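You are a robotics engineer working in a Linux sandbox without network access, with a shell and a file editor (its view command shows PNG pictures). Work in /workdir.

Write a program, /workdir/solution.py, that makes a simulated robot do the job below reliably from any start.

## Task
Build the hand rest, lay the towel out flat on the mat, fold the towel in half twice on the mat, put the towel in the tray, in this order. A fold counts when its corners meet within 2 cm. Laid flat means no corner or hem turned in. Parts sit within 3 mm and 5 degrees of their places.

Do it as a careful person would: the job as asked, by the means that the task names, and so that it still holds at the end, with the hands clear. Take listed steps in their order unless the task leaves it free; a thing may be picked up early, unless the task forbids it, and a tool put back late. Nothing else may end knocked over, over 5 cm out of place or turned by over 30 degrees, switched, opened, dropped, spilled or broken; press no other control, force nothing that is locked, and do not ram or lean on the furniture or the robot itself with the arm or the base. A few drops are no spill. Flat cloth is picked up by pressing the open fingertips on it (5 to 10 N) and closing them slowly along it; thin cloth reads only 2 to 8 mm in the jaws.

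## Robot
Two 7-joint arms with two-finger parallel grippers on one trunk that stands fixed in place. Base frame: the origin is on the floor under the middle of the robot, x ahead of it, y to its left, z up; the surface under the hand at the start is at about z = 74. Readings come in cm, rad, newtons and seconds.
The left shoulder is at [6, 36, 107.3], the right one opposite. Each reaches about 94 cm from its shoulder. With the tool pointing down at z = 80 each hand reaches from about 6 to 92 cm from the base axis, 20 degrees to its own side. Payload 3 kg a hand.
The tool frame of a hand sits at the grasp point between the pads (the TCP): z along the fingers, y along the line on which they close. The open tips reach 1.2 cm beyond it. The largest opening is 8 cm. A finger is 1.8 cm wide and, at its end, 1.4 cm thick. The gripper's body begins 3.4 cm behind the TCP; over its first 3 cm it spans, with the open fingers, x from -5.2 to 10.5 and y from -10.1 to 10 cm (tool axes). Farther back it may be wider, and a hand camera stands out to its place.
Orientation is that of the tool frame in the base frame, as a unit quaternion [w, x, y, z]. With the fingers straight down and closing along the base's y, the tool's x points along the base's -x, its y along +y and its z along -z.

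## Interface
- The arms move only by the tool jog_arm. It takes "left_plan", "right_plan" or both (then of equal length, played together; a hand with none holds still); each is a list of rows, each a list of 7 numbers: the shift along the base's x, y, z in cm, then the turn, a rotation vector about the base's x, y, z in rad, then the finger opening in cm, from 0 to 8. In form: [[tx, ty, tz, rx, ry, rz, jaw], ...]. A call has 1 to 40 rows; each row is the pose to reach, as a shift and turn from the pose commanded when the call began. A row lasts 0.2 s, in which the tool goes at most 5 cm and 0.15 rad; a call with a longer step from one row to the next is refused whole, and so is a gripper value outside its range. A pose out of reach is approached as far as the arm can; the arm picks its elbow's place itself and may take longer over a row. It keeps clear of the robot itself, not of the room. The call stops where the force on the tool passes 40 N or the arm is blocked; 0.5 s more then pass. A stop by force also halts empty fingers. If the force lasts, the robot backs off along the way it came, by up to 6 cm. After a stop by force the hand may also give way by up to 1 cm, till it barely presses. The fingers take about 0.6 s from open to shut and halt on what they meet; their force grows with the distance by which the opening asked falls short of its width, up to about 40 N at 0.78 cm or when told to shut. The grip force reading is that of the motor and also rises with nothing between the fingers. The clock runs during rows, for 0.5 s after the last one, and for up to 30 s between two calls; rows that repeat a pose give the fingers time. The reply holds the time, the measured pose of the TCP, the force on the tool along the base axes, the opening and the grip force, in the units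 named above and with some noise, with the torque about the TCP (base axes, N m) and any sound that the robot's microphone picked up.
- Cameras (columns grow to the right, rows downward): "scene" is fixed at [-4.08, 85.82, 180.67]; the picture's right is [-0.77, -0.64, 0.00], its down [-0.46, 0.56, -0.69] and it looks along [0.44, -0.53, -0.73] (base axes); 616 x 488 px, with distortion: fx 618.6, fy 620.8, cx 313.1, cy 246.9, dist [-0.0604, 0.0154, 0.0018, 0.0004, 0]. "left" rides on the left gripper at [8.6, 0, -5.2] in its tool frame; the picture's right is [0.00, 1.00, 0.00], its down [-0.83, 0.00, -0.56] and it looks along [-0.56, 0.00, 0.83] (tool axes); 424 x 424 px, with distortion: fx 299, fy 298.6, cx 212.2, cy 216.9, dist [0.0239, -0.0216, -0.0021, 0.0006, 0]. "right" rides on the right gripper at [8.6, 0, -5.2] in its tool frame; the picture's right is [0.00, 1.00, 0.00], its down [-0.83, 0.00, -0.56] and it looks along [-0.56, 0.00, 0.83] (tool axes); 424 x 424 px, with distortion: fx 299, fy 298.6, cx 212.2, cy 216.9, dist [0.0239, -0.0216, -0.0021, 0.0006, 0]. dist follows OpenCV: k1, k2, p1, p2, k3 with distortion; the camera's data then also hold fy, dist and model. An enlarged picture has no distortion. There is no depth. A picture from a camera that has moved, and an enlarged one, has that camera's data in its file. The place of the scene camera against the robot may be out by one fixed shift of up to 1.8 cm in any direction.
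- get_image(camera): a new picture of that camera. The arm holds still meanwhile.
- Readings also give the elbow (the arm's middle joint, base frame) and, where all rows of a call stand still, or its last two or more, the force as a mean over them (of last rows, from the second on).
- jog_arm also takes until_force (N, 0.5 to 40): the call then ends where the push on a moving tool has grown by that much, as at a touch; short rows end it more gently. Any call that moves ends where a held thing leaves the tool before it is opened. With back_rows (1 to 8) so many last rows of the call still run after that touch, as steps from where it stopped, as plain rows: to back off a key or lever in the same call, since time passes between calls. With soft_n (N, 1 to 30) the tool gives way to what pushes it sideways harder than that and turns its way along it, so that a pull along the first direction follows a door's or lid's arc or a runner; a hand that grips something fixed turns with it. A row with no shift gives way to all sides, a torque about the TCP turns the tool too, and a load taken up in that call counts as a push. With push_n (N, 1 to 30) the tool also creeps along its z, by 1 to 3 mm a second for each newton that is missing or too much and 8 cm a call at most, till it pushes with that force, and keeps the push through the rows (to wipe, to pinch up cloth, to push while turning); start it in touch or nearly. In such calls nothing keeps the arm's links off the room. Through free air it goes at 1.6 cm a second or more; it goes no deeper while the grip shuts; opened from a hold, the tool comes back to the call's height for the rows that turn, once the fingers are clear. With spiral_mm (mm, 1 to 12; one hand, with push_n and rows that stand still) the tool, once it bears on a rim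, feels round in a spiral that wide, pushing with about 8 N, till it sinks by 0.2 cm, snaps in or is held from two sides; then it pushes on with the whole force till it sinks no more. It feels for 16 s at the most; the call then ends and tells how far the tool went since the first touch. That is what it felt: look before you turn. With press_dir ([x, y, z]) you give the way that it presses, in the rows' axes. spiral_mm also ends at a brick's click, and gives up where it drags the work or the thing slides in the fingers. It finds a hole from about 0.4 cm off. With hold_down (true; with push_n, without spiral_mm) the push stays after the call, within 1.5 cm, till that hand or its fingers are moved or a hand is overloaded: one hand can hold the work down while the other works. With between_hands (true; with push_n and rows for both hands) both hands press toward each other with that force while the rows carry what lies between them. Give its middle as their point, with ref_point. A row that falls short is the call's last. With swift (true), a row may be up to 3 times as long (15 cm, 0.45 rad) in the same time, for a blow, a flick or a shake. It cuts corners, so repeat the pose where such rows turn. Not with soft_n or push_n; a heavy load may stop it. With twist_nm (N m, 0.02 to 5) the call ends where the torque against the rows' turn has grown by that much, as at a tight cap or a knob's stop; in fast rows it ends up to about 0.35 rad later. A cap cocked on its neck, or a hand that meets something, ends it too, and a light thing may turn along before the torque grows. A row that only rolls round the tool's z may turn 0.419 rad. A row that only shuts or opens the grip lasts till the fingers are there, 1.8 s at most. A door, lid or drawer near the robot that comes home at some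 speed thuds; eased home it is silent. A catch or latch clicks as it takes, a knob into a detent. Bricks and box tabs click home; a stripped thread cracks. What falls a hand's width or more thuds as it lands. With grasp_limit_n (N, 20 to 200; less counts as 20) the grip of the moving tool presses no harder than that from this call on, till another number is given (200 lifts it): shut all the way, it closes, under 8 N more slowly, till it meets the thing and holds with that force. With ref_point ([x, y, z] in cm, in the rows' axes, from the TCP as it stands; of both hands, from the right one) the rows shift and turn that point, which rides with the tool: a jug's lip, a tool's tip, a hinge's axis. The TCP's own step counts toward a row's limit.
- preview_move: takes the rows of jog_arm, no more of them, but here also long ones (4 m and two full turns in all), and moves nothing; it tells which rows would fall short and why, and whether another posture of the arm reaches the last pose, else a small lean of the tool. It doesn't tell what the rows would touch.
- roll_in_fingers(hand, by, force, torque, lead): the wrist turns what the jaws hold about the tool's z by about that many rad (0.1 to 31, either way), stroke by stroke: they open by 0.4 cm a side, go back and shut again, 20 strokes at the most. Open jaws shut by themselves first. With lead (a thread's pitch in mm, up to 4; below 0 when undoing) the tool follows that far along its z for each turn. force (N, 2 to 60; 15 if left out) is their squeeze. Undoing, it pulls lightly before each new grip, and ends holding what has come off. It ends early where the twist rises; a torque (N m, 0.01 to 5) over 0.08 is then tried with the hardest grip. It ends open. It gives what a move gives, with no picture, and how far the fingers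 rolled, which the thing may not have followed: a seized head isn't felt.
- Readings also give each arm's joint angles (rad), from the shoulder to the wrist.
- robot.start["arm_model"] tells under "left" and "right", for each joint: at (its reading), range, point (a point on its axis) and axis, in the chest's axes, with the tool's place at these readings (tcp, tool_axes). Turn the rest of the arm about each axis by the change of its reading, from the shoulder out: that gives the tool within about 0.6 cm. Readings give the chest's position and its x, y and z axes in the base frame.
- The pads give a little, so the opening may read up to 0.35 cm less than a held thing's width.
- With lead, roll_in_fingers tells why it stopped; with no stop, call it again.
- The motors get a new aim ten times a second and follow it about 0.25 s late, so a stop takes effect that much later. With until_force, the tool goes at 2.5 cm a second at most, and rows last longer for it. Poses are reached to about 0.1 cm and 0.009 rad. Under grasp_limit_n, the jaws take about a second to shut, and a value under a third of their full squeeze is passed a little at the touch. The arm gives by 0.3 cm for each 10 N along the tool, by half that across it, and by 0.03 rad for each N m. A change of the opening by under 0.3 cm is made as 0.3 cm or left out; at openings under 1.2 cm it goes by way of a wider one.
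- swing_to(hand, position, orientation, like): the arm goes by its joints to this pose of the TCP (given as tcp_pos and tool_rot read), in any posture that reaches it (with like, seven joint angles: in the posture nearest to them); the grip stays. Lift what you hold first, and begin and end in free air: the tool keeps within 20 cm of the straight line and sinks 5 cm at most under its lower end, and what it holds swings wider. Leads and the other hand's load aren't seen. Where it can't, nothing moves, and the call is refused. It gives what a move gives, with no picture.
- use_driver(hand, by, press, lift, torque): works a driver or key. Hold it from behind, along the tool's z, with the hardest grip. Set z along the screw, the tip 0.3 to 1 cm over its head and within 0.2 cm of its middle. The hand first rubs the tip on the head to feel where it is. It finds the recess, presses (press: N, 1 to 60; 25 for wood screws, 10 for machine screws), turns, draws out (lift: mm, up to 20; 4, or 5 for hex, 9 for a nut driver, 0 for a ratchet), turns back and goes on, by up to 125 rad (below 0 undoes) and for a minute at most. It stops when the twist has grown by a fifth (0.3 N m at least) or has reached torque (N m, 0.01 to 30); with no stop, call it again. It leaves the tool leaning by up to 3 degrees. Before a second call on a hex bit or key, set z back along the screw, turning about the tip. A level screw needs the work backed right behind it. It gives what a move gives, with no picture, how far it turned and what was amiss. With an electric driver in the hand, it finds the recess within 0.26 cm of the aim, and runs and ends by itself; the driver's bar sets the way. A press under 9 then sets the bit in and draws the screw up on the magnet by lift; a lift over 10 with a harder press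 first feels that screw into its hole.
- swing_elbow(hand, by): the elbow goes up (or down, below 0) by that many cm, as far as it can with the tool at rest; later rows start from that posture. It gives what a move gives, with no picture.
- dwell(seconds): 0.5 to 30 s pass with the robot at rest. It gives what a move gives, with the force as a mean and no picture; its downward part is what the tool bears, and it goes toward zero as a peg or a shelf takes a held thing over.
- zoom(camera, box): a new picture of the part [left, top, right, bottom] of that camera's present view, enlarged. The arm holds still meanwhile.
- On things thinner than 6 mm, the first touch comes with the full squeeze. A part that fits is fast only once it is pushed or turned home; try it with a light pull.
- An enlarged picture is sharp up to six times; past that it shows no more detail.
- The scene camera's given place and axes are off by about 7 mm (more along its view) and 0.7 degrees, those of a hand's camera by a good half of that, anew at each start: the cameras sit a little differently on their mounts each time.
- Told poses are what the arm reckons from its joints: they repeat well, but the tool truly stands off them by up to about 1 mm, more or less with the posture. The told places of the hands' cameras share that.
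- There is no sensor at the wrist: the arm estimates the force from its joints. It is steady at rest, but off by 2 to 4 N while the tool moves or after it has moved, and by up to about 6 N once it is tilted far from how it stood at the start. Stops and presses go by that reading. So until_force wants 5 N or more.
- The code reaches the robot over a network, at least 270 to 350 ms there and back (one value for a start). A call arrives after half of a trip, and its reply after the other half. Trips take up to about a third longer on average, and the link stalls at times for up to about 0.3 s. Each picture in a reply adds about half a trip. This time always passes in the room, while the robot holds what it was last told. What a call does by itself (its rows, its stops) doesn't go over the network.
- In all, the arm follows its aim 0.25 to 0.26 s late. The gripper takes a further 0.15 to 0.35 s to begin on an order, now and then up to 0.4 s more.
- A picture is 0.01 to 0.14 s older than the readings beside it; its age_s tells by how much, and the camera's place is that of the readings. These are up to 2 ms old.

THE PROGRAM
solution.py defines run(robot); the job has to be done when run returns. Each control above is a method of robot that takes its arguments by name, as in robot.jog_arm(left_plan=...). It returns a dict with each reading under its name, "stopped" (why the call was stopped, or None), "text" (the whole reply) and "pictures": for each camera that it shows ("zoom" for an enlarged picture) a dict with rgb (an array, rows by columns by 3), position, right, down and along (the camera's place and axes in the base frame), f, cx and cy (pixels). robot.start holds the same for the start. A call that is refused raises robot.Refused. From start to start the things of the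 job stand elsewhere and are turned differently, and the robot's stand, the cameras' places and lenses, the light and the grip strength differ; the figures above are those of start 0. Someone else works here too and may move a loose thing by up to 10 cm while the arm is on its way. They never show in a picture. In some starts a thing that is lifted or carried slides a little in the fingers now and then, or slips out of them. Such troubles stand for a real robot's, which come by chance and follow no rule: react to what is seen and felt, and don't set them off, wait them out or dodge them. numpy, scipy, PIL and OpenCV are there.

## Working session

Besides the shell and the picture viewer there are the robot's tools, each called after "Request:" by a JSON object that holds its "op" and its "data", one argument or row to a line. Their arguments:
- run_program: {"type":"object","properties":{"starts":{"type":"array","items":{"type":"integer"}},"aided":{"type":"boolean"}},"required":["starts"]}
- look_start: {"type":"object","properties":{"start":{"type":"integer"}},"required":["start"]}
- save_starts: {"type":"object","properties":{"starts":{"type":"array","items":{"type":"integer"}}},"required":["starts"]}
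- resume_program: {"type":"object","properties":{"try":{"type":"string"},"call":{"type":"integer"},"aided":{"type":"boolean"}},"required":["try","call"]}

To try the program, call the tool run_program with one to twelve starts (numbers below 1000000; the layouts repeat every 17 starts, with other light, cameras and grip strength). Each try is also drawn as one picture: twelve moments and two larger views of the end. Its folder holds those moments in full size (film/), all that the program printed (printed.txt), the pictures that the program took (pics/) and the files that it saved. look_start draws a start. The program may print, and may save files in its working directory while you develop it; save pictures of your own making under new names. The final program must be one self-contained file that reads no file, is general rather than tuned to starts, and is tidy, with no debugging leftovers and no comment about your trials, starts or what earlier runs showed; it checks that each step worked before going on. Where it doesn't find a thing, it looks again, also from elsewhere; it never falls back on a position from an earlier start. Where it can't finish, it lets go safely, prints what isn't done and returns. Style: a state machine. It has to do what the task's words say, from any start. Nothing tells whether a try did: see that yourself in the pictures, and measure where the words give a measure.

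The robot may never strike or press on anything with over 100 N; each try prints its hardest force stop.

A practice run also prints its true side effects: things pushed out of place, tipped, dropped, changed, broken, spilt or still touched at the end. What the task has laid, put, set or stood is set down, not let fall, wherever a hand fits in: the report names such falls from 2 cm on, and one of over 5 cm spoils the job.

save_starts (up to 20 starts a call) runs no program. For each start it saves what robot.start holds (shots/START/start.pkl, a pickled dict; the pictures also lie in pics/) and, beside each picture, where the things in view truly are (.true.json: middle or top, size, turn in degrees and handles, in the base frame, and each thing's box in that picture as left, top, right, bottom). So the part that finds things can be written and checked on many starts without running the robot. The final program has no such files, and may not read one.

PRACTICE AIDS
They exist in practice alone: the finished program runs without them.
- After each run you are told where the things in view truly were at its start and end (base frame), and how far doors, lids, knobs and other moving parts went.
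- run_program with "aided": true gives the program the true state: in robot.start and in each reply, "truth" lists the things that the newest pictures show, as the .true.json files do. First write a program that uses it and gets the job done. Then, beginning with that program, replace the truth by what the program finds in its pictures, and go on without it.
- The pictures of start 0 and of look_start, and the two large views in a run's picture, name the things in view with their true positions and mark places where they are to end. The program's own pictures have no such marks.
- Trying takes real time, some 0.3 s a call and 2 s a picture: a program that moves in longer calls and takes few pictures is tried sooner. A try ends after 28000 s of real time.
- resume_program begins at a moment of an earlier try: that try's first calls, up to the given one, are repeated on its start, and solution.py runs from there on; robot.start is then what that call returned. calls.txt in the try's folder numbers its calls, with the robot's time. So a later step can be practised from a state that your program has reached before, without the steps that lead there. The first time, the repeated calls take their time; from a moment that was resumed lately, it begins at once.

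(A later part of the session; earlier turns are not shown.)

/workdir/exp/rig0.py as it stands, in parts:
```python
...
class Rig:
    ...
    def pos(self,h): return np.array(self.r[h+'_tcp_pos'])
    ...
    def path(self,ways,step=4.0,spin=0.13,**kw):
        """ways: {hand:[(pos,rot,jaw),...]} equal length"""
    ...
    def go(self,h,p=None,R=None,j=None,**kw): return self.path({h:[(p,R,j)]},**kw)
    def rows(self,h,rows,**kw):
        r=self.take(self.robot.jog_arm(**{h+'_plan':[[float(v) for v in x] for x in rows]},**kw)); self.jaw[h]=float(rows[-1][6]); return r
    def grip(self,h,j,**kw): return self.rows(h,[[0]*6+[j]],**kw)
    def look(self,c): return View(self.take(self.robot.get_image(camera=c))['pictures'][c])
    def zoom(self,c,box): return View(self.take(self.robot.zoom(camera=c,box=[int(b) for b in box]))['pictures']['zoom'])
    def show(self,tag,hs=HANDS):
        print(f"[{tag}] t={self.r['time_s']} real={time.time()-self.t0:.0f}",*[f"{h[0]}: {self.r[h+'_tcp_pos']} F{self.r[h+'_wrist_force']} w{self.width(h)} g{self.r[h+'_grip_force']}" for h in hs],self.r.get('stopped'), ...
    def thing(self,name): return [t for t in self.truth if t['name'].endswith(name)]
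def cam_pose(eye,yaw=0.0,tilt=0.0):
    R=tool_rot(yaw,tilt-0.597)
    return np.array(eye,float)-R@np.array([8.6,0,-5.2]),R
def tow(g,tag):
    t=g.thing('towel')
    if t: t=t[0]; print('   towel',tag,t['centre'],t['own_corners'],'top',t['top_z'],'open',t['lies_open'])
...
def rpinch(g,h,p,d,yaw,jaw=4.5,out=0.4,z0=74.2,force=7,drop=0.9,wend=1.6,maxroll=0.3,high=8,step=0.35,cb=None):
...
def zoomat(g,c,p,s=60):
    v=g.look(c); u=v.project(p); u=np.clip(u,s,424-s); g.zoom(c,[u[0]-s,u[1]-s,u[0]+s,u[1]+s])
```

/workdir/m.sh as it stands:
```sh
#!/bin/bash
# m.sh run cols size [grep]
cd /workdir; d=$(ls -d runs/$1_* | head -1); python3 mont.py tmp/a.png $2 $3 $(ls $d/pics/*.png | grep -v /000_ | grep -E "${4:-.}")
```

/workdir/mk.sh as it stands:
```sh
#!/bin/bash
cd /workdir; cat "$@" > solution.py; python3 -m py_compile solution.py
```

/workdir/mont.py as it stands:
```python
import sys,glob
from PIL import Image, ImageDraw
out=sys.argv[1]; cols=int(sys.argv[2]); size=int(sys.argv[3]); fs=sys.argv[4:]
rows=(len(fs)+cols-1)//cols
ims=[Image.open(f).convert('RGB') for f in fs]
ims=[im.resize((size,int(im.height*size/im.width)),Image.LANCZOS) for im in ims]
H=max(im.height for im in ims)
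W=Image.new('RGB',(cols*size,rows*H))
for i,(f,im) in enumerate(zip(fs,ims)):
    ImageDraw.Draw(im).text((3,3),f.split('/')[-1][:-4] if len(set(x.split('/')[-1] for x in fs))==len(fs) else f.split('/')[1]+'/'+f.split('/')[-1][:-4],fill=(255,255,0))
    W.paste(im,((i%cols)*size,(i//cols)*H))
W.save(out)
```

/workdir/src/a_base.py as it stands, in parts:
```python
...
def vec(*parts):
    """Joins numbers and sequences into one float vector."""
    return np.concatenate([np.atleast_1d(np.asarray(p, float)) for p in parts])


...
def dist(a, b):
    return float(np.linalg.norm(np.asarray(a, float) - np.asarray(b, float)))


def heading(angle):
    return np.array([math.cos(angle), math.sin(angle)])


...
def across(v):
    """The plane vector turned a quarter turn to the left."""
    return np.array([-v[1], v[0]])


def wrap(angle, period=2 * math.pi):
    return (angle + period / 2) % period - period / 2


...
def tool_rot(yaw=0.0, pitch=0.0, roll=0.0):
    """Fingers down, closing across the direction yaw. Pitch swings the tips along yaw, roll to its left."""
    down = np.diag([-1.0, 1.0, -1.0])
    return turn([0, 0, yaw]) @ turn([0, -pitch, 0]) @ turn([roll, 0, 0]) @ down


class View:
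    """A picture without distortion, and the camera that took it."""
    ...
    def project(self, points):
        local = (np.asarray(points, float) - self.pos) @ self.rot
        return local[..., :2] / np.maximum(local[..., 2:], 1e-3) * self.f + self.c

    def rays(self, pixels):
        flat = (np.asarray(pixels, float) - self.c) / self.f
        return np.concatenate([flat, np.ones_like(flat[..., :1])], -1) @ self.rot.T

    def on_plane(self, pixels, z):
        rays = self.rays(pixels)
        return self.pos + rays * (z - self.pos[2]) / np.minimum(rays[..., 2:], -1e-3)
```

View /workdir/tmp/a.png

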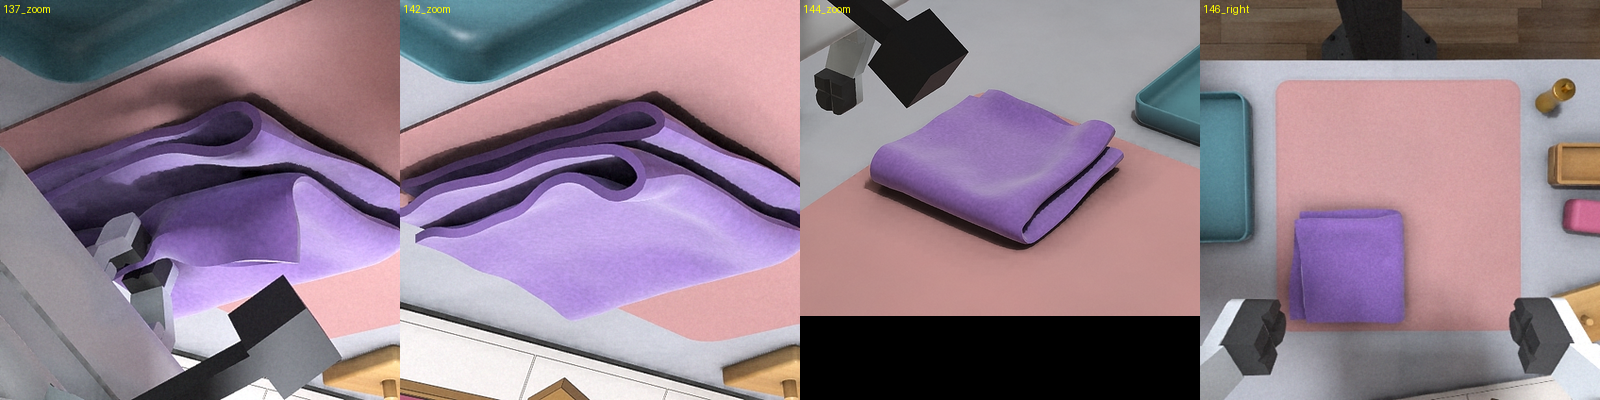

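```bash
cd /workdir; tail -1 runs/014_start10/calls.txt; cat > exp/e10.py <<'EOF'
def run(robot):
    g=Rig(robot)
    m=np.array([53.5,7.4,74.2]); P=math.pi; tr=np.array([48.2,-23.5])
    g.look('right'); tow(g,'before')
    h='right'; o='left'
    g.path({h:[(vec(55,0,95),tool_rot(0),8)],o:[(*cam_pose([36,30,92],-0.8,1.0),8)]})
    d=np.array([0,-1.0])
    rpinch(g,h,[62,7.8],d,0,jaw=6.5,out=0.5,drop=1.6,force=6,wend=2.5,maxroll=0.3)
    a=g.pos(h); R=tool_rot(0); zoomat(g,o,a,60); tow(g,'pinched')
    g.path({h:[(a+[0,-2,5],R,None),(a+[0,-9,12],R,None),(a+[0,-11,20],R,None)]},step=1.5); g.show('hang'); zoomat(g,o,g.pos(h)-[0,0,5],80); tow(g,'hang'); zoomat(g,'scene',g.pos(h)-[0,0,5],70)
    g.path({h:[(vec(tr+[0,-9],95),R,None),(vec(tr+[0,-7],88.5),R,None),(vec(tr+[0,3],79),R,None),(vec(tr+[0,5],77),R,None)]},step=1.5); g.show('down'); zoomat(g,o,vec(tr,76),50); tow(g,'down')
    g.path({h:[(None,None,2.5),(None,None,3.5),(None,None,4.5),(None,None,5.5),(g.pos(h)+[0,0,12],None,5.5)]})
    g.go(h,*cam_pose([tr[0],tr[1],105],0,0),8); g.look(h); tow(g,'end'); zoomat(g,o,vec(tr,76),50); zoomat(g,'scene',vec(tr,76),50)
EOF
./mk.sh src/a_base.py exp/rig0.py exp/e10.py
```

```text
107 262.1 s get_image
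```

Request:
{"op": "resume_program", "data": {
  "try": "014_start10",
  "call": 107,
  "aided": true
}}

```text
start 10: the program ran to its end; ended at 302 s after 23 calls; force stops 0; side effects: none; picture: runs/015_start10/film.png
truly, at the start (base frame, cm): hand rest foot middle [67.4, 39.6, 75.4], turned -73.0 degrees; hand rest leg middle [41.8, 46.3, 77.1], turned 5.0 degrees; hand rest leg middle [38.9, 28.4, 77.1], turned -50.0 degrees; hand rest cradle middle [48.0, 38.9, 75.3], turned -91.0 degrees; hand rest cushion middle [55.8, 40.1, 75.5], turned -97.0 degrees; towel middle [74.1, -24.8, 76.0], its own corners [[63.8, -29.9, 75.4], [73.2, -22.5, 74.3], [68.9, -19.1, 74.5], [77.4, -32.3, 77.0]], 27% lying open; mat top [53.5, 7.4, 74.2], turned 90.0 degrees; tray top [48.2, -23.5, 74.4], turned -89.0 degrees; tray middle [48.2, -23.5, 75.1], turned -89.0 degrees
truly, at the end (base frame, cm): hand rest foot middle [67.4, 39.6, 75.4], turned -73.0 degrees; hand rest leg middle [41.8, 46.3, 77.1], turned 5.0 degrees; hand rest leg middle [38.9, 28.4, 77.1], turned -50.0 degrees; hand rest cradle middle [48.0, 38.9, 75.3], turned -91.0 degrees; hand rest cushion middle [55.8, 40.1, 75.5], turned -97.0 degrees; towel middle [48.3, -22.4, 75.7], its own corners [[55.6, -28.6, 75.3], [54.4, -29.3, 74.7], [55.4, -28.6, 77.0], [53.9, -31.6, 75.5]], 27% lying open; mat top [53.5, 7.4, 74.2], turned 90.0 degrees; tray top [48.2, -23.5, 74.4], turned -89.0 degrees; tray middle [48.2, -23.5, 75.1], turned -89.0 degrees
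   towel before [62.0, 0.6, 75.5] [[68.9, -6.0, 75.1], [68.5, -6.9, 74.5], [69.3, -5.1, 76.4], [69.0, -7.5, 75.9]] top 78.1 open 0.27
  rpinch touch 0.04 calls 1 w 1.33 g 31.0 at [62.02  3.38 76.54] F [-0.2  1.4  7.3]
   reshut 1.37 30.6
   towel pinched [62.0, 0.2, 75.8] [[68.9, -6.0, 75.3], [68.5, -6.9, 74.6], [69.2, -4.7, 76.7], [68.8, -7.5, 75.9]] top 79.1 open 0.23
[hang] t=280.9 real=34 l: [42.95, 22.86, 90.57] F[0.6, -0.2, 0.0] w7.99 g0.0 r: [61.89, -7.75, 96.14] F[0.4, 0.7, -2.4] w1.29 g29.4 None
   towel hang [61.9, -7.9, 92.0] [[68.4, -7.7, 85.0], [67.1, -7.0, 83.4], [69.2, -9.5, 87.6], [67.8, -8.9, 83.9]] top 98.8 open 0.11
[down] t=291.5 real=61 l: [42.93, 22.87, 90.57] F[-0.4, 0.2, -0.1] w7.99 g0.0 r: [48.35, -18.53, 77.23] F[-0.1, -2.0, 4.7] w1.29 g29.8 None
   towel down [48.3, -21.3, 76.2] [[55.5, -26.7, 75.3], [54.3, -27.5, 74.7], [55.3, -26.7, 77.0], [53.8, -29.7, 75.5]] top 79.9 open 0.21
   towel end [48.3, -22.4, 75.7] [[55.6, -28.6, 75.3], [54.4, -29.3, 74.7], [55.4, -28.6, 77.0], [53.9, -31.6, 75.5]] top 77.8 open 0.27
```

```bash
cd /workdir; python3 mont.py tmp/a.png 4 380 $(ls runs/015*/pics/*zoom.png) $(ls runs/015*/pics/*right.png | tail -1)
```

```text
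(no output)
```

View /workdir/tmp/a.png

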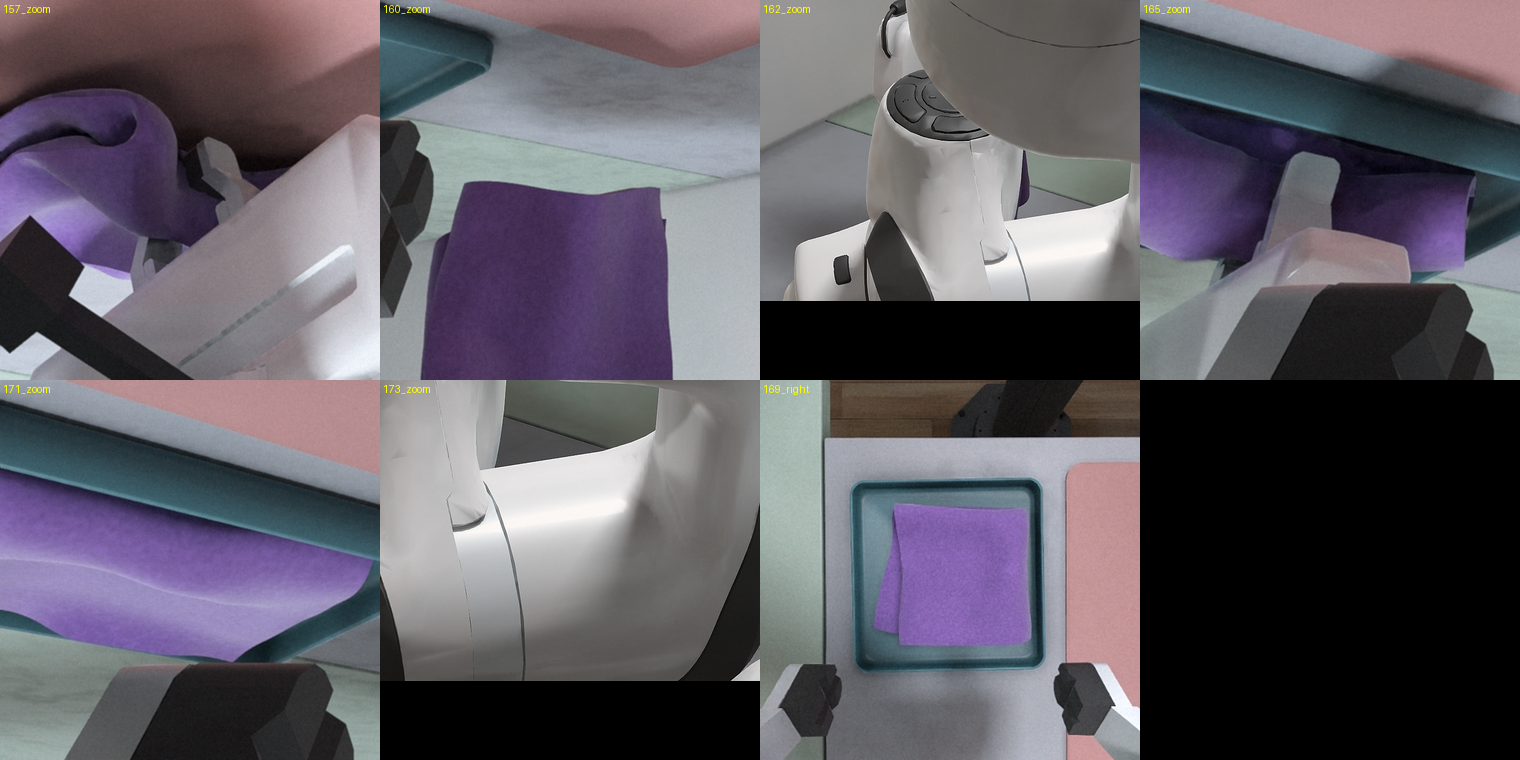

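```bash
cd /workdir
cat > exp/e11.py <<'EOF'
def st(g,c='left'):
    g.look(c)
    for t in g.truth:
        if 'hand rest' in t['name'] and 'leaflet' not in t['name']: print('     ',t['name'][10:],t['centre'],t['yaw'],t['tilt'],t['foot_top_z'])
def run(robot):
    g=Rig(robot); h='left'; P=math.pi
    T={n:g.thing(n) for n in ['foot','leg','cradle','cushion','mat']}
    m=np.array(T['mat'][0]['top']); f=np.array(T['foot'][0]['centre']); fy=wrap(math.radians(T['foot'][0]['yaw'])+P/2,P)
    g.go('right',vec(40,-40,105))
    # cushion aside
    c=T['cushion'][0]; cy=wrap(math.radians(c['yaw']),P); cy=cy if cy<0 else cy-P; p=np.array(c['centre'])
    g.path({h:[(vec(p[:2],90),tool_rot(cy),5.4),(vec(p[:2],76.7),None,None)]}); g.grip(h,0); g.show('cushion',[h])
    g.path({h:[(vec(p[:2],84),None,None),(vec(m[0]-3,m[1],84),tool_rot(-P/2),None),(vec(m[0]-3,m[1],77.5),None,None)]})
    g.rows(h,[[0,0,-0.3*i,0,0,0,0] for i in range(1,6)],until_force=6); g.show('set',[h]); g.grip(h,6); g.go(h,g.pos(h)+[0,0,15],j=8)
    # measure the foot
    for yaw in (0,-1.2):
        g.go(h,*cam_pose(vec(f[:2]-heading(yaw)*8,98),yaw,0.35),8); v=g.look(h)
        for s in (-1,1):
            u=v.project(vec(f[:2]+s*6.8*across(heading(fy)),76.3)); g.zoom(h,[u[0]-36,u[1]-36,u[0]+36,u[1]+36])
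    # cradle underside
    c=T['cradle'][0]; cy=wrap(math.radians(c['yaw']),P); cy=cy if cy<0 else cy-P; p=np.array(c['centre'])
    g.path({h:[(vec(p[:2],92),tool_rot(cy),6.6),(vec(p[:2],76.0),None,None)]}); g.grip(h,0); g.show('cradle',[h])
    g.path({h:[(vec(p[:2],90),None,None),(vec(50,15,105),tool_rot(-P/2,1.2),None)]})
    g.go('right',*cam_pose([50,-28,100],P/2,1.65),8); zoomat(g,'right',g.pos(h),80)
    g.path({h:[(vec(p[:2],95),tool_rot(cy),None),(vec(p[:2],76.05),None,None)]}); g.grip(h,6.6); g.go(h,g.pos(h)+[0,0,15],j=8)
    p=np.array(T['leg'][1]['centre'])
    g.path({h:[(vec(p[:2],92),tool_rot(0),5),(vec(p[:2],78.2),None,None)]}); g.grip(h,0); g.show('leg',[h]); g.look(h)
    g.path({h:[(vec(p[:2],90),None,None),(vec(50,15,105),tool_rot(-P/2,1.2),None)]}); zoomat(g,'right',g.pos(h),36); st(g,'right')
    g.path({h:[(vec(p[:2],95),tool_rot(0),None),(vec(p[:2],78.25),None,None)]}); g.grip(h,5); g.go(h,g.pos(h)+[0,0,15],j=8); st(g)
EOF
./mk.sh src/a_base.py exp/rig0.py exp/e11.py
```

```text
(no output)
```

Request:
{"op": "run_program", "data": {
  "starts": [10],
  "aided": true
}}

```text
start 10: the program ran to its end; ended at 70 s after 35 calls; force stops 0; side effects: none; picture: runs/016_start10/film.png
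truly, at the start (base frame, cm): hand rest foot middle [67.4, 39.6, 75.4], turned -73.0 degrees; hand rest leg middle [41.8, 46.3, 77.1], turned 5.0 degrees; hand rest leg middle [38.9, 28.4, 77.1], turned -50.0 degrees; hand rest cradle middle [48.0, 38.9, 75.3], turned -91.0 degrees; hand rest cushion middle [55.8, 40.1, 75.5], turned -97.0 degrees; towel middle [74.1, -24.8, 76.0], its own corners [[63.8, -29.9, 75.4], [73.2, -22.5, 74.3], [68.9, -19.1, 74.5], [77.4, -32.3, 77.0]], 27% lying open; mat top [53.5, 7.4, 74.2], turned 90.0 degrees; tray top [48.2, -23.5, 74.4], turned -89.0 degrees; tray middle [48.2, -23.5, 75.1], turned -89.0 degrees
truly, at the end (base frame, cm): hand rest foot middle [67.4, 39.6, 75.4], turned -73.0 degrees; hand rest leg middle [41.8, 46.3, 77.1], turned 5.0 degrees; hand rest leg middle [38.8, 28.5, 77.1], turned -49.0 degrees; hand rest cradle middle [48.1, 38.9, 75.3], turned -91.0 degrees; hand rest cushion middle [50.5, 7.3, 75.7], turned -90.0 degrees; mat top [53.5, 7.4, 74.2], turned 90.0 degrees; tray top [48.2, -23.5, 74.4], turned -89.0 degrees; tray middle [48.2, -23.5, 75.1], turned -89.0 degrees
[cushion] t=9.8 real=5 l: [55.81, 40.1, 76.67] F[0.1, -0.4, -0.6] w4.33 g30.9 None
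[set] t=14.9 real=9 l: [50.53, 7.4, 76.88] F[0.5, 0.5, -1.1] w4.33 g30.6 stopped in row 4 (left hand): the force on the tool changed by as much as was asked; the commanded pose now lies on the row's line, as far along as the tool got
[cradle] t=32.5 real=20 l: [47.95, 38.89, 76.08] F[0.0, 1.1, 0.2] w5.59 g30.8 None
[leg] t=54.4 real=37 l: [38.85, 28.36, 78.26] F[0.8, -0.4, -0.3] w2.52 g31.3 None
      foot [67.4, 39.6, 75.4] -73.0 0 [74.0, 76.8]
      leg [41.8, 46.3, 77.1] 5.0 0 [74.0, 80.2]
      leg [50.1, 13.9, 104.6] -163.0 69 [101.7, 107.4]
      cradle [48.1, 38.9, 75.3] -91.0 0 [74.0, 76.6]
      cushion [50.5, 7.3, 75.7] -90.0 0 [74.2, 77.2]
      foot [67.4, 39.6, 75.4] -73.0 0 [74.0, 76.8]
      leg [41.8, 46.3, 77.1] 5.0 0 [74.0, 80.2]
      leg [38.8, 28.5, 77.1] -49.0 0 [74.0, 80.2]
      cradle [48.1, 38.9, 75.3] -91.0 0 [74.0, 76.6]
      cushion [50.5, 7.3, 75.7] -90.0 0 [74.2, 77.2]
```

```bash
cd /workdir; python3 mont.py tmp/a.png 4 380 $(ls runs/016*/pics/*zoom.png) $(ls runs/016*/pics/*left.png | tail -2)
```

```text
(no output)
```

View /workdir/tmp/a.png

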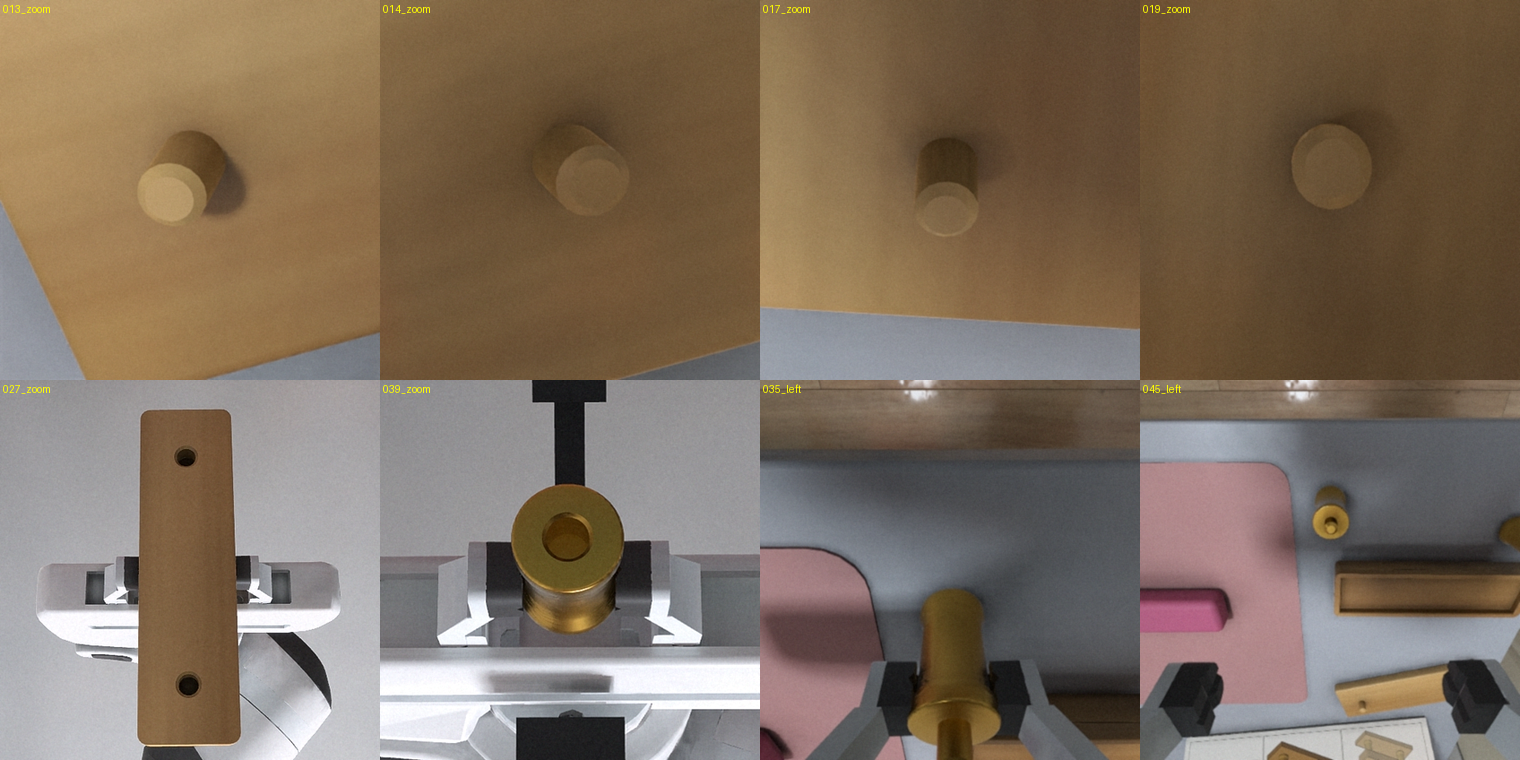

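```bash
cd /workdir; cat > dev.py <<'EOF'
import json,glob,sys,os
import numpy as np, cv2
from PIL import Image
def pic(path):
    d=json.load(open(path[:-4]+'.json')); d['rgb']=np.array(Image.open(path).convert('RGB')); return d
def tri(vs,us):
    A=np.zeros((3,3)); b=np.zeros(3)
    for v,u in zip(vs,us):
        r=v.rays(np.array(u,float)); r/=np.linalg.norm(r); M=np.eye(3)-np.outer(r,r); A+=M; b+=M@v.pos
    return np.linalg.solve(A,b)
EOF
python3 - <<'EOF'
exec(open('src/a_base.py').read()); exec(open('dev.py').read())
V={k:View(pic(glob.glob(f'runs/016*/pics/{k}_*.png')[0])) for k in ['013','014','017','019','027','039']}
s=424/380
a=tri([V['013'],V['017']],[np.array([169,199])*s,np.array([946-760,215])*s]); b=tri([V['014'],V['019']],[np.array([595-380,182])*s,np.array([1332-1140,167])*s])
print(a,b,dist(a,b),(a+b)/2)
v=V['019']; print('peg dia',dist(v.on_plane(np.array([1291-1140,167])*s,76.7),v.on_plane(np.array([1372-1140,167])*s,76.7)))
v=V['017']; print('peg base',v.project([vec(a[:2],z) for z in (75.6,75.8,76.0,76.8)])/s+[760,0])
# cradle underside
v=V['027']; 
R=tool_rot(-math.pi/2,1.2); p0=np.array([50,15,105])+R[:,2]*2.05; n=R[:,2]
def hit(u):
    r=v.rays(np.array(u,float)*s); return R.T@(v.pos+r*((p0-v.pos)@n)/(r@n)-p0)
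for u in [(186,30),(185,77),(189,305),(190,364)]: print(hit(u))
EOF
cat > exp/e12.py <<'EOF'
def st(g,c='left'):
    g.look(c)
    print('     ',[(t['name'][10:],t['centre'],t['yaw'],t['tilt']) for t in g.truth if 'hand rest' in t['name'] and 'leaflet' not in t['name']])
def ny(t):
    cy=wrap(math.radians(t['yaw']),math.pi); return cy if cy<0 else cy-math.pi
def seat(g,h,force,spiral=None):
    r=g.rows(h,[[0,0,-0.2*i,0,0,0,0] for i in range(1,13)],until_force=6); g.show('touch',[h])
    kw=dict(spiral_mm=spiral) if spiral else {}
    r=g.rows(h,[[0]*7]*10,push_n=force,**kw); g.show('push',[h]); print([l for l in r['text'].split('\n') if not l.startswith(('left_','right_','chest','time'))])
def run(robot):
    g=Rig(robot); h='left'; P=math.pi
    g.go(h,*cam_pose([52,38,118]),8); g.look(h)
    T={n:g.thing(n) for n in ['foot','leg','cradle','cushion','mat']}
    f=np.array(T['foot'][0]['centre']); fy=ny(T['foot'][0])
    for leg,s,off in zip(T['leg'],(-1,1),([0,0],[0.25,0.1])):
        p=np.array(leg['centre']); q=f[:2]+s*6.8*heading(fy)+off
        g.path({h:[(vec(p[:2],92),tool_rot(0),5),(vec(p[:2],77.6),None,None)]}); g.grip(h,0); g.show('leg',[h])
        g.path({h:[(vec(p[:2],86),None,None),(vec(q,86),None,None),(vec(q,80.9),None,None)]}); g.show('above',[h])
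        seat(g,h,20,4 if s>0 else None); g.grip(h,5); g.go(h,g.pos(h)+[0,0,12],j=8); st(g)
    f=np.array(g.thing('foot')[0]['centre'])
    c=T['cradle'][0]; p=np.array(c['centre'])
    g.path({h:[(vec(p[:2],92),tool_rot(ny(c)),6.6),(vec(p[:2],76.0),None,None)]}); g.grip(h,0); g.show('cradle',[h])
    g.path({h:[(vec(p[:2],88),None,None),(vec(f[:2]+[0.1,0.1],88),tool_rot(fy),None),(vec(f[:2]+[0.1,0.1],84.4),None,None)]}); g.show('above',[h]); g.look(h)
    seat(g,h,25,4); g.grip(h,6.6); g.go(h,g.pos(h)+[0,0,12],j=8); st(g)
    f=np.array(g.thing('cradle')[0]['centre'])
    c=T['cushion'][0]; p=np.array(c['centre'])
    g.path({h:[(vec(p[:2],95),tool_rot(ny(c)),6.6),(vec(p[:2],76.9),None,None)]}); g.grip(h,0); g.show('cushion',[h])
    g.path({h:[(vec(p[:2],90),None,None),(vec(f[:2],90),tool_rot(fy),None),(vec(f[:2],86.8),None,None)]}); g.show('above',[h]); g.look(h)
    seat(g,h,15); g.grip(h,6.6); g.go(h,g.pos(h)+[0,0,12],j=8); st(g)
    g.go(h,*cam_pose([f[0]-28,f[1]-8,92],0.25,1.15),8); zoomat(g,h,f,110)
EOF
./mk.sh src/a_base.py exp/rig0.py exp/e12.py
```

```text
[69.38301772 32.80187271 76.51270696] [65.26609625 46.3481464  76.38617521] 14.15862223993577 [67.32455699 39.57500955 76.44944109]
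peg dia 1.0406421034791564
peg base [[947.47643427 182.65347076]
 [947.18993617 189.61028068]
 [946.89926247 196.66848351]
 [945.69293108 225.96088791]]
[9.84908278e+00 2.88609848e-01 6.26595902e-15]
[6.67456913e+00 3.40731079e-01 9.01463954e-16]
[-7.02722789e+00  7.55820464e-02 -5.45470170e-15]
[-1.01742877e+01  1.65800485e-02 -9.51723505e-16]
```

```bash
cd /workdir; sed -i 's/s\*6.8\*heading/s*6.95*heading/' exp/e12.py; ./mk.sh src/a_base.py exp/rig0.py exp/e12.py; tail -2 runs/016*/calls.txt;  sed -n 5,9p runs/016*/calls.txt
```

```text
34 69.5 s jog_arm
35 69.9 s get_image
5 14.9 s jog_arm
6 16.4 s jog_arm
7 18.1 s jog_arm
8 21.6 s jog_arm
9 22.0 s get_image
```

Request:
{"op": "resume_program", "data": {
  "try": "016_start10",
  "call": 7,
  "aided": true
}}

```text
start 10: the program ran to its end; ended at 121 s after 39 calls; force stops 0; side effects: none; picture: runs/017_start10/film.png
truly, at the start (base frame, cm): hand rest foot middle [67.4, 39.6, 75.4], turned -73.0 degrees; hand rest leg middle [41.8, 46.3, 77.1], turned 5.0 degrees; hand rest leg middle [38.9, 28.4, 77.1], turned -50.0 degrees; hand rest cradle middle [48.0, 38.9, 75.3], turned -91.0 degrees; hand rest cushion middle [55.8, 40.1, 75.5], turned -97.0 degrees; towel middle [74.1, -24.8, 76.0], its own corners [[63.8, -29.9, 75.4], [73.2, -22.5, 74.3], [68.9, -19.1, 74.5], [77.4, -32.3, 77.0]], 27% lying open; mat top [53.5, 7.4, 74.2], turned 90.0 degrees; tray top [48.2, -23.5, 74.4], turned -89.0 degrees; tray middle [48.2, -23.5, 75.1], turned -89.0 degrees
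truly, at the end (base frame, cm): hand rest foot middle [67.5, 39.9, 75.4], turned -74.0 degrees; hand rest leg middle [65.6, 46.4, 78.5], turned 16.0 degrees; hand rest leg middle [69.5, 33.4, 78.5], turned -38.0 degrees; hand rest cradle middle [67.6, 39.8, 81.7], turned -73.0 degrees; hand rest cushion middle [67.7, 39.8, 83.7], turned -73.0 degrees; towel middle [74.1, -24.8, 76.0], its own corners [[63.8, -29.9, 75.4], [73.2, -22.5, 74.3], [68.9, -19.1, 74.5], [77.4, -32.3, 77.0]], 27% lying open; tray top [48.2, -23.5, 74.4], turned -89.0 degrees; tray middle [48.2, -23.5, 75.1], turned -89.0 degrees; hand rest leaflet middle [88.2, 24.9, 87.3], turned -81.0 degrees
5 real=22 l: [69.67, 33.0, 80.42] F[-0.3, 1.4, -0.5] w2.52 g31.1 stopped in row 5 (left hand): the force on the tool changed by as much as was asked; the commanded pose now lies on the row's line, as far along as the tool got
[push] t=56.5 real=26 l: [69.44, 33.25, 79.03] F[0.6, -0.2, 1.0] w2.52 g31.3 stopped in row 10 (left hand): it sank and bears again, or is held from two sides; the commanded pose is now the measured one
["left joints allow a turn about the tool's z of: [4.189, -2.618]", 'the left tool went since the first touch: [-0.24, 0.25, -1.4]', 'stopped in row 10 (left hand): it sank and bears again, or is held from two sides; the commanded pose is now the measured one']
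      [('foot', [67.4, 39.8, 75.4], -73.0, 0), ('leg', [65.4, 46.3, 78.5], 5.0, 0), ('leg', [69.4, 33.2, 78.5], -49.0, 0), ('cradle', [48.0, 38.9, 75.3], -91.0, 0), ('cushion', [50.5, 7.3, 75.7], -90.0, 0)]
[cradle] t=66.1 real=32 l: [47.98, 38.9, 76.02] F[1.0, -0.1, -0.7] w5.59 g30.7 None
[above] t=69.0 real=34 l: [67.55, 39.94, 84.42] F[0.6, 0.1, -1.6] w5.59 g31.4 None
[touch] t=72.9 real=38 l: [67.51, 39.86, 82.43] F[-0.7, 0.0, -0.2] w5.59 g30.9 stopped in row 12 (left hand): the force on the tool changed by as much as was asked; the commanded pose now lies on the row's line, as far along as the tool got
[push] t=90.4 real=61 l: [67.55, 39.85, 82.38] F[-0.5, -1.3, 6.8] w5.59 g30.9 None
["left joints allow a turn about the tool's z of: [2.793, -4.014]", 'the left tool went since the first touch: [0.0, -0.01, -0.07]']
      [('foot', [67.5, 39.9, 75.4], -74.0, 0), ('leg', [65.6, 46.4, 78.5], 16.0, 0), ('leg', [69.5, 33.4, 78.5], -38.0, 0), ('cradle', [67.6, 39.8, 81.7], -73.0, 0), ('cushion', [50.5, 7.3, 75.7], -90.0, 0)]
[cushion] t=100.9 real=68 l: [50.56, 7.34, 76.92] F[0.1, 0.1, 0.0] w4.33 g30.8 None
[above] t=104.9 real=71 l: [67.59, 39.83, 86.78] F[1.0, 0.6, -1.5] w4.33 g30.3 None
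[touch] t=108.8 real=74 l: [67.64, 39.76, 84.9] F[-0.2, 0.7, -0.6] w4.33 g30.8 stopped in row 12 (left hand): the force on the tool changed by as much as was asked; the commanded pose now lies on the row's line, as far along as the tool got
[push] t=111.6 real=78 l: [67.69, 39.76, 84.87] F[-3.3, 1.4, 14.9] w4.33 g30.3 None
["left joints allow a turn about the tool's z of: [2.793, -4.014]"]
      [('foot', [67.5, 39.9, 75.4], -74.0, 0), ('leg', [65.6, 46.4, 78.5], 16.0, 0), ('leg', [69.5, 33.4, 78.5], -38.0, 0), ('cradle', [67.6, 39.8, 81.7], -73.0, 0), ('cushion', [67.7, 39.8, 83.7], -73.0, 0)]
```

```bash
cd /workdir; cut -c1-330 runs/017*/printed.txt | head -14; ./m.sh 017 5 340 "left|zoom"
```

```text
[leg] t=27.0 real=5 l: [41.82, 46.28, 77.56] F[0.9, 0.0, -0.7] w2.52 g30.8 None
[above] t=30.1 real=7 l: [65.37, 46.29, 80.87] F[2.0, 0.8, -0.2] w2.52 g30.4 None
[touch] t=33.5 real=9 l: [65.34, 46.32, 78.96] F[0.3, -1.1, -0.5] w2.52 g30.8 stopped in row 12 (left hand): the force on the tool changed by as much as was asked; the commanded pose now lies on the row's line, as far along as the tool got
[push] t=36.3 real=12 l: [65.42, 46.34, 78.96] F[-5.3, -0.8, 20.4] w2.52 g31.4 None
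["left joints allow a turn about the tool's z of: [4.014, -2.967]"]
      [('foot', [67.3, 39.8, 75.4], -73.0, 0), ('leg', [65.4, 46.3, 78.5], 5.0, 0), ('leg', [38.9, 28.4, 77.1], -50.0, 0), ('cradle', [48.0, 38.9, 75.3], -91.0, 0), ('cushion', [50.5, 7.3, 75.7], -90.0, 0)]
[leg] t=46.1 real=18 l: [38.93, 28.49, 77.65] F[0.4, 1.5, -0.3] w2.52 g31.3 None
[above] t=49.6 real=20 l: [69.7, 32.98, 80.89] F[-0.1, 0.8, -2.1] w2.52 g30.6 None
[touch] t=51.5 real=22 l: [69.67, 33.0, 80.42] F[-0.3, 1.4, -0.5] w2.52 g31.1 stopped in row 5 (left hand): the force on the tool changed by as much as was asked; the commanded pose now lies on the row's line, as far along as the tool got
[push] t=56.5 real=26 l: [69.44, 33.25, 79.03] F[0.6, -0.2, 1.0] w2.52 g31.3 stopped in row 10 (left hand): it sank and bears again, or is held from two sides; the commanded pose is now the measured one
["left joints allow a turn about the tool's z of: [4.189, -2.618]", 'the left tool went since the first touch: [-0.24, 0.25, -1.4]', 'stopped in row 10 (left hand): it sank and bears again, or is held from two sides; the commanded pose is now the measured one']
      [('foot', [67.4, 39.8, 75.4], -73.0, 0), ('leg', [65.4, 46.3, 78.5], 5.0, 0), ('leg', [69.4, 33.2, 78.5], -49.0, 0), ('cradle', [48.0, 38.9, 75.3], -91.0, 0), ('cushion', [50.5, 7.3, 75.7], -90.0, 0)]
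[cradle] t=66.1 real=32 l: [47.98, 38.9, 76.02] F[1.0, -0.1, -0.7] w5.59 g30.7 None
[above] t=69.0 real=34 l: [67.55, 39.94, 84.42] F[0.6, 0.1, -1.6] w5.59 g31.4 None
```

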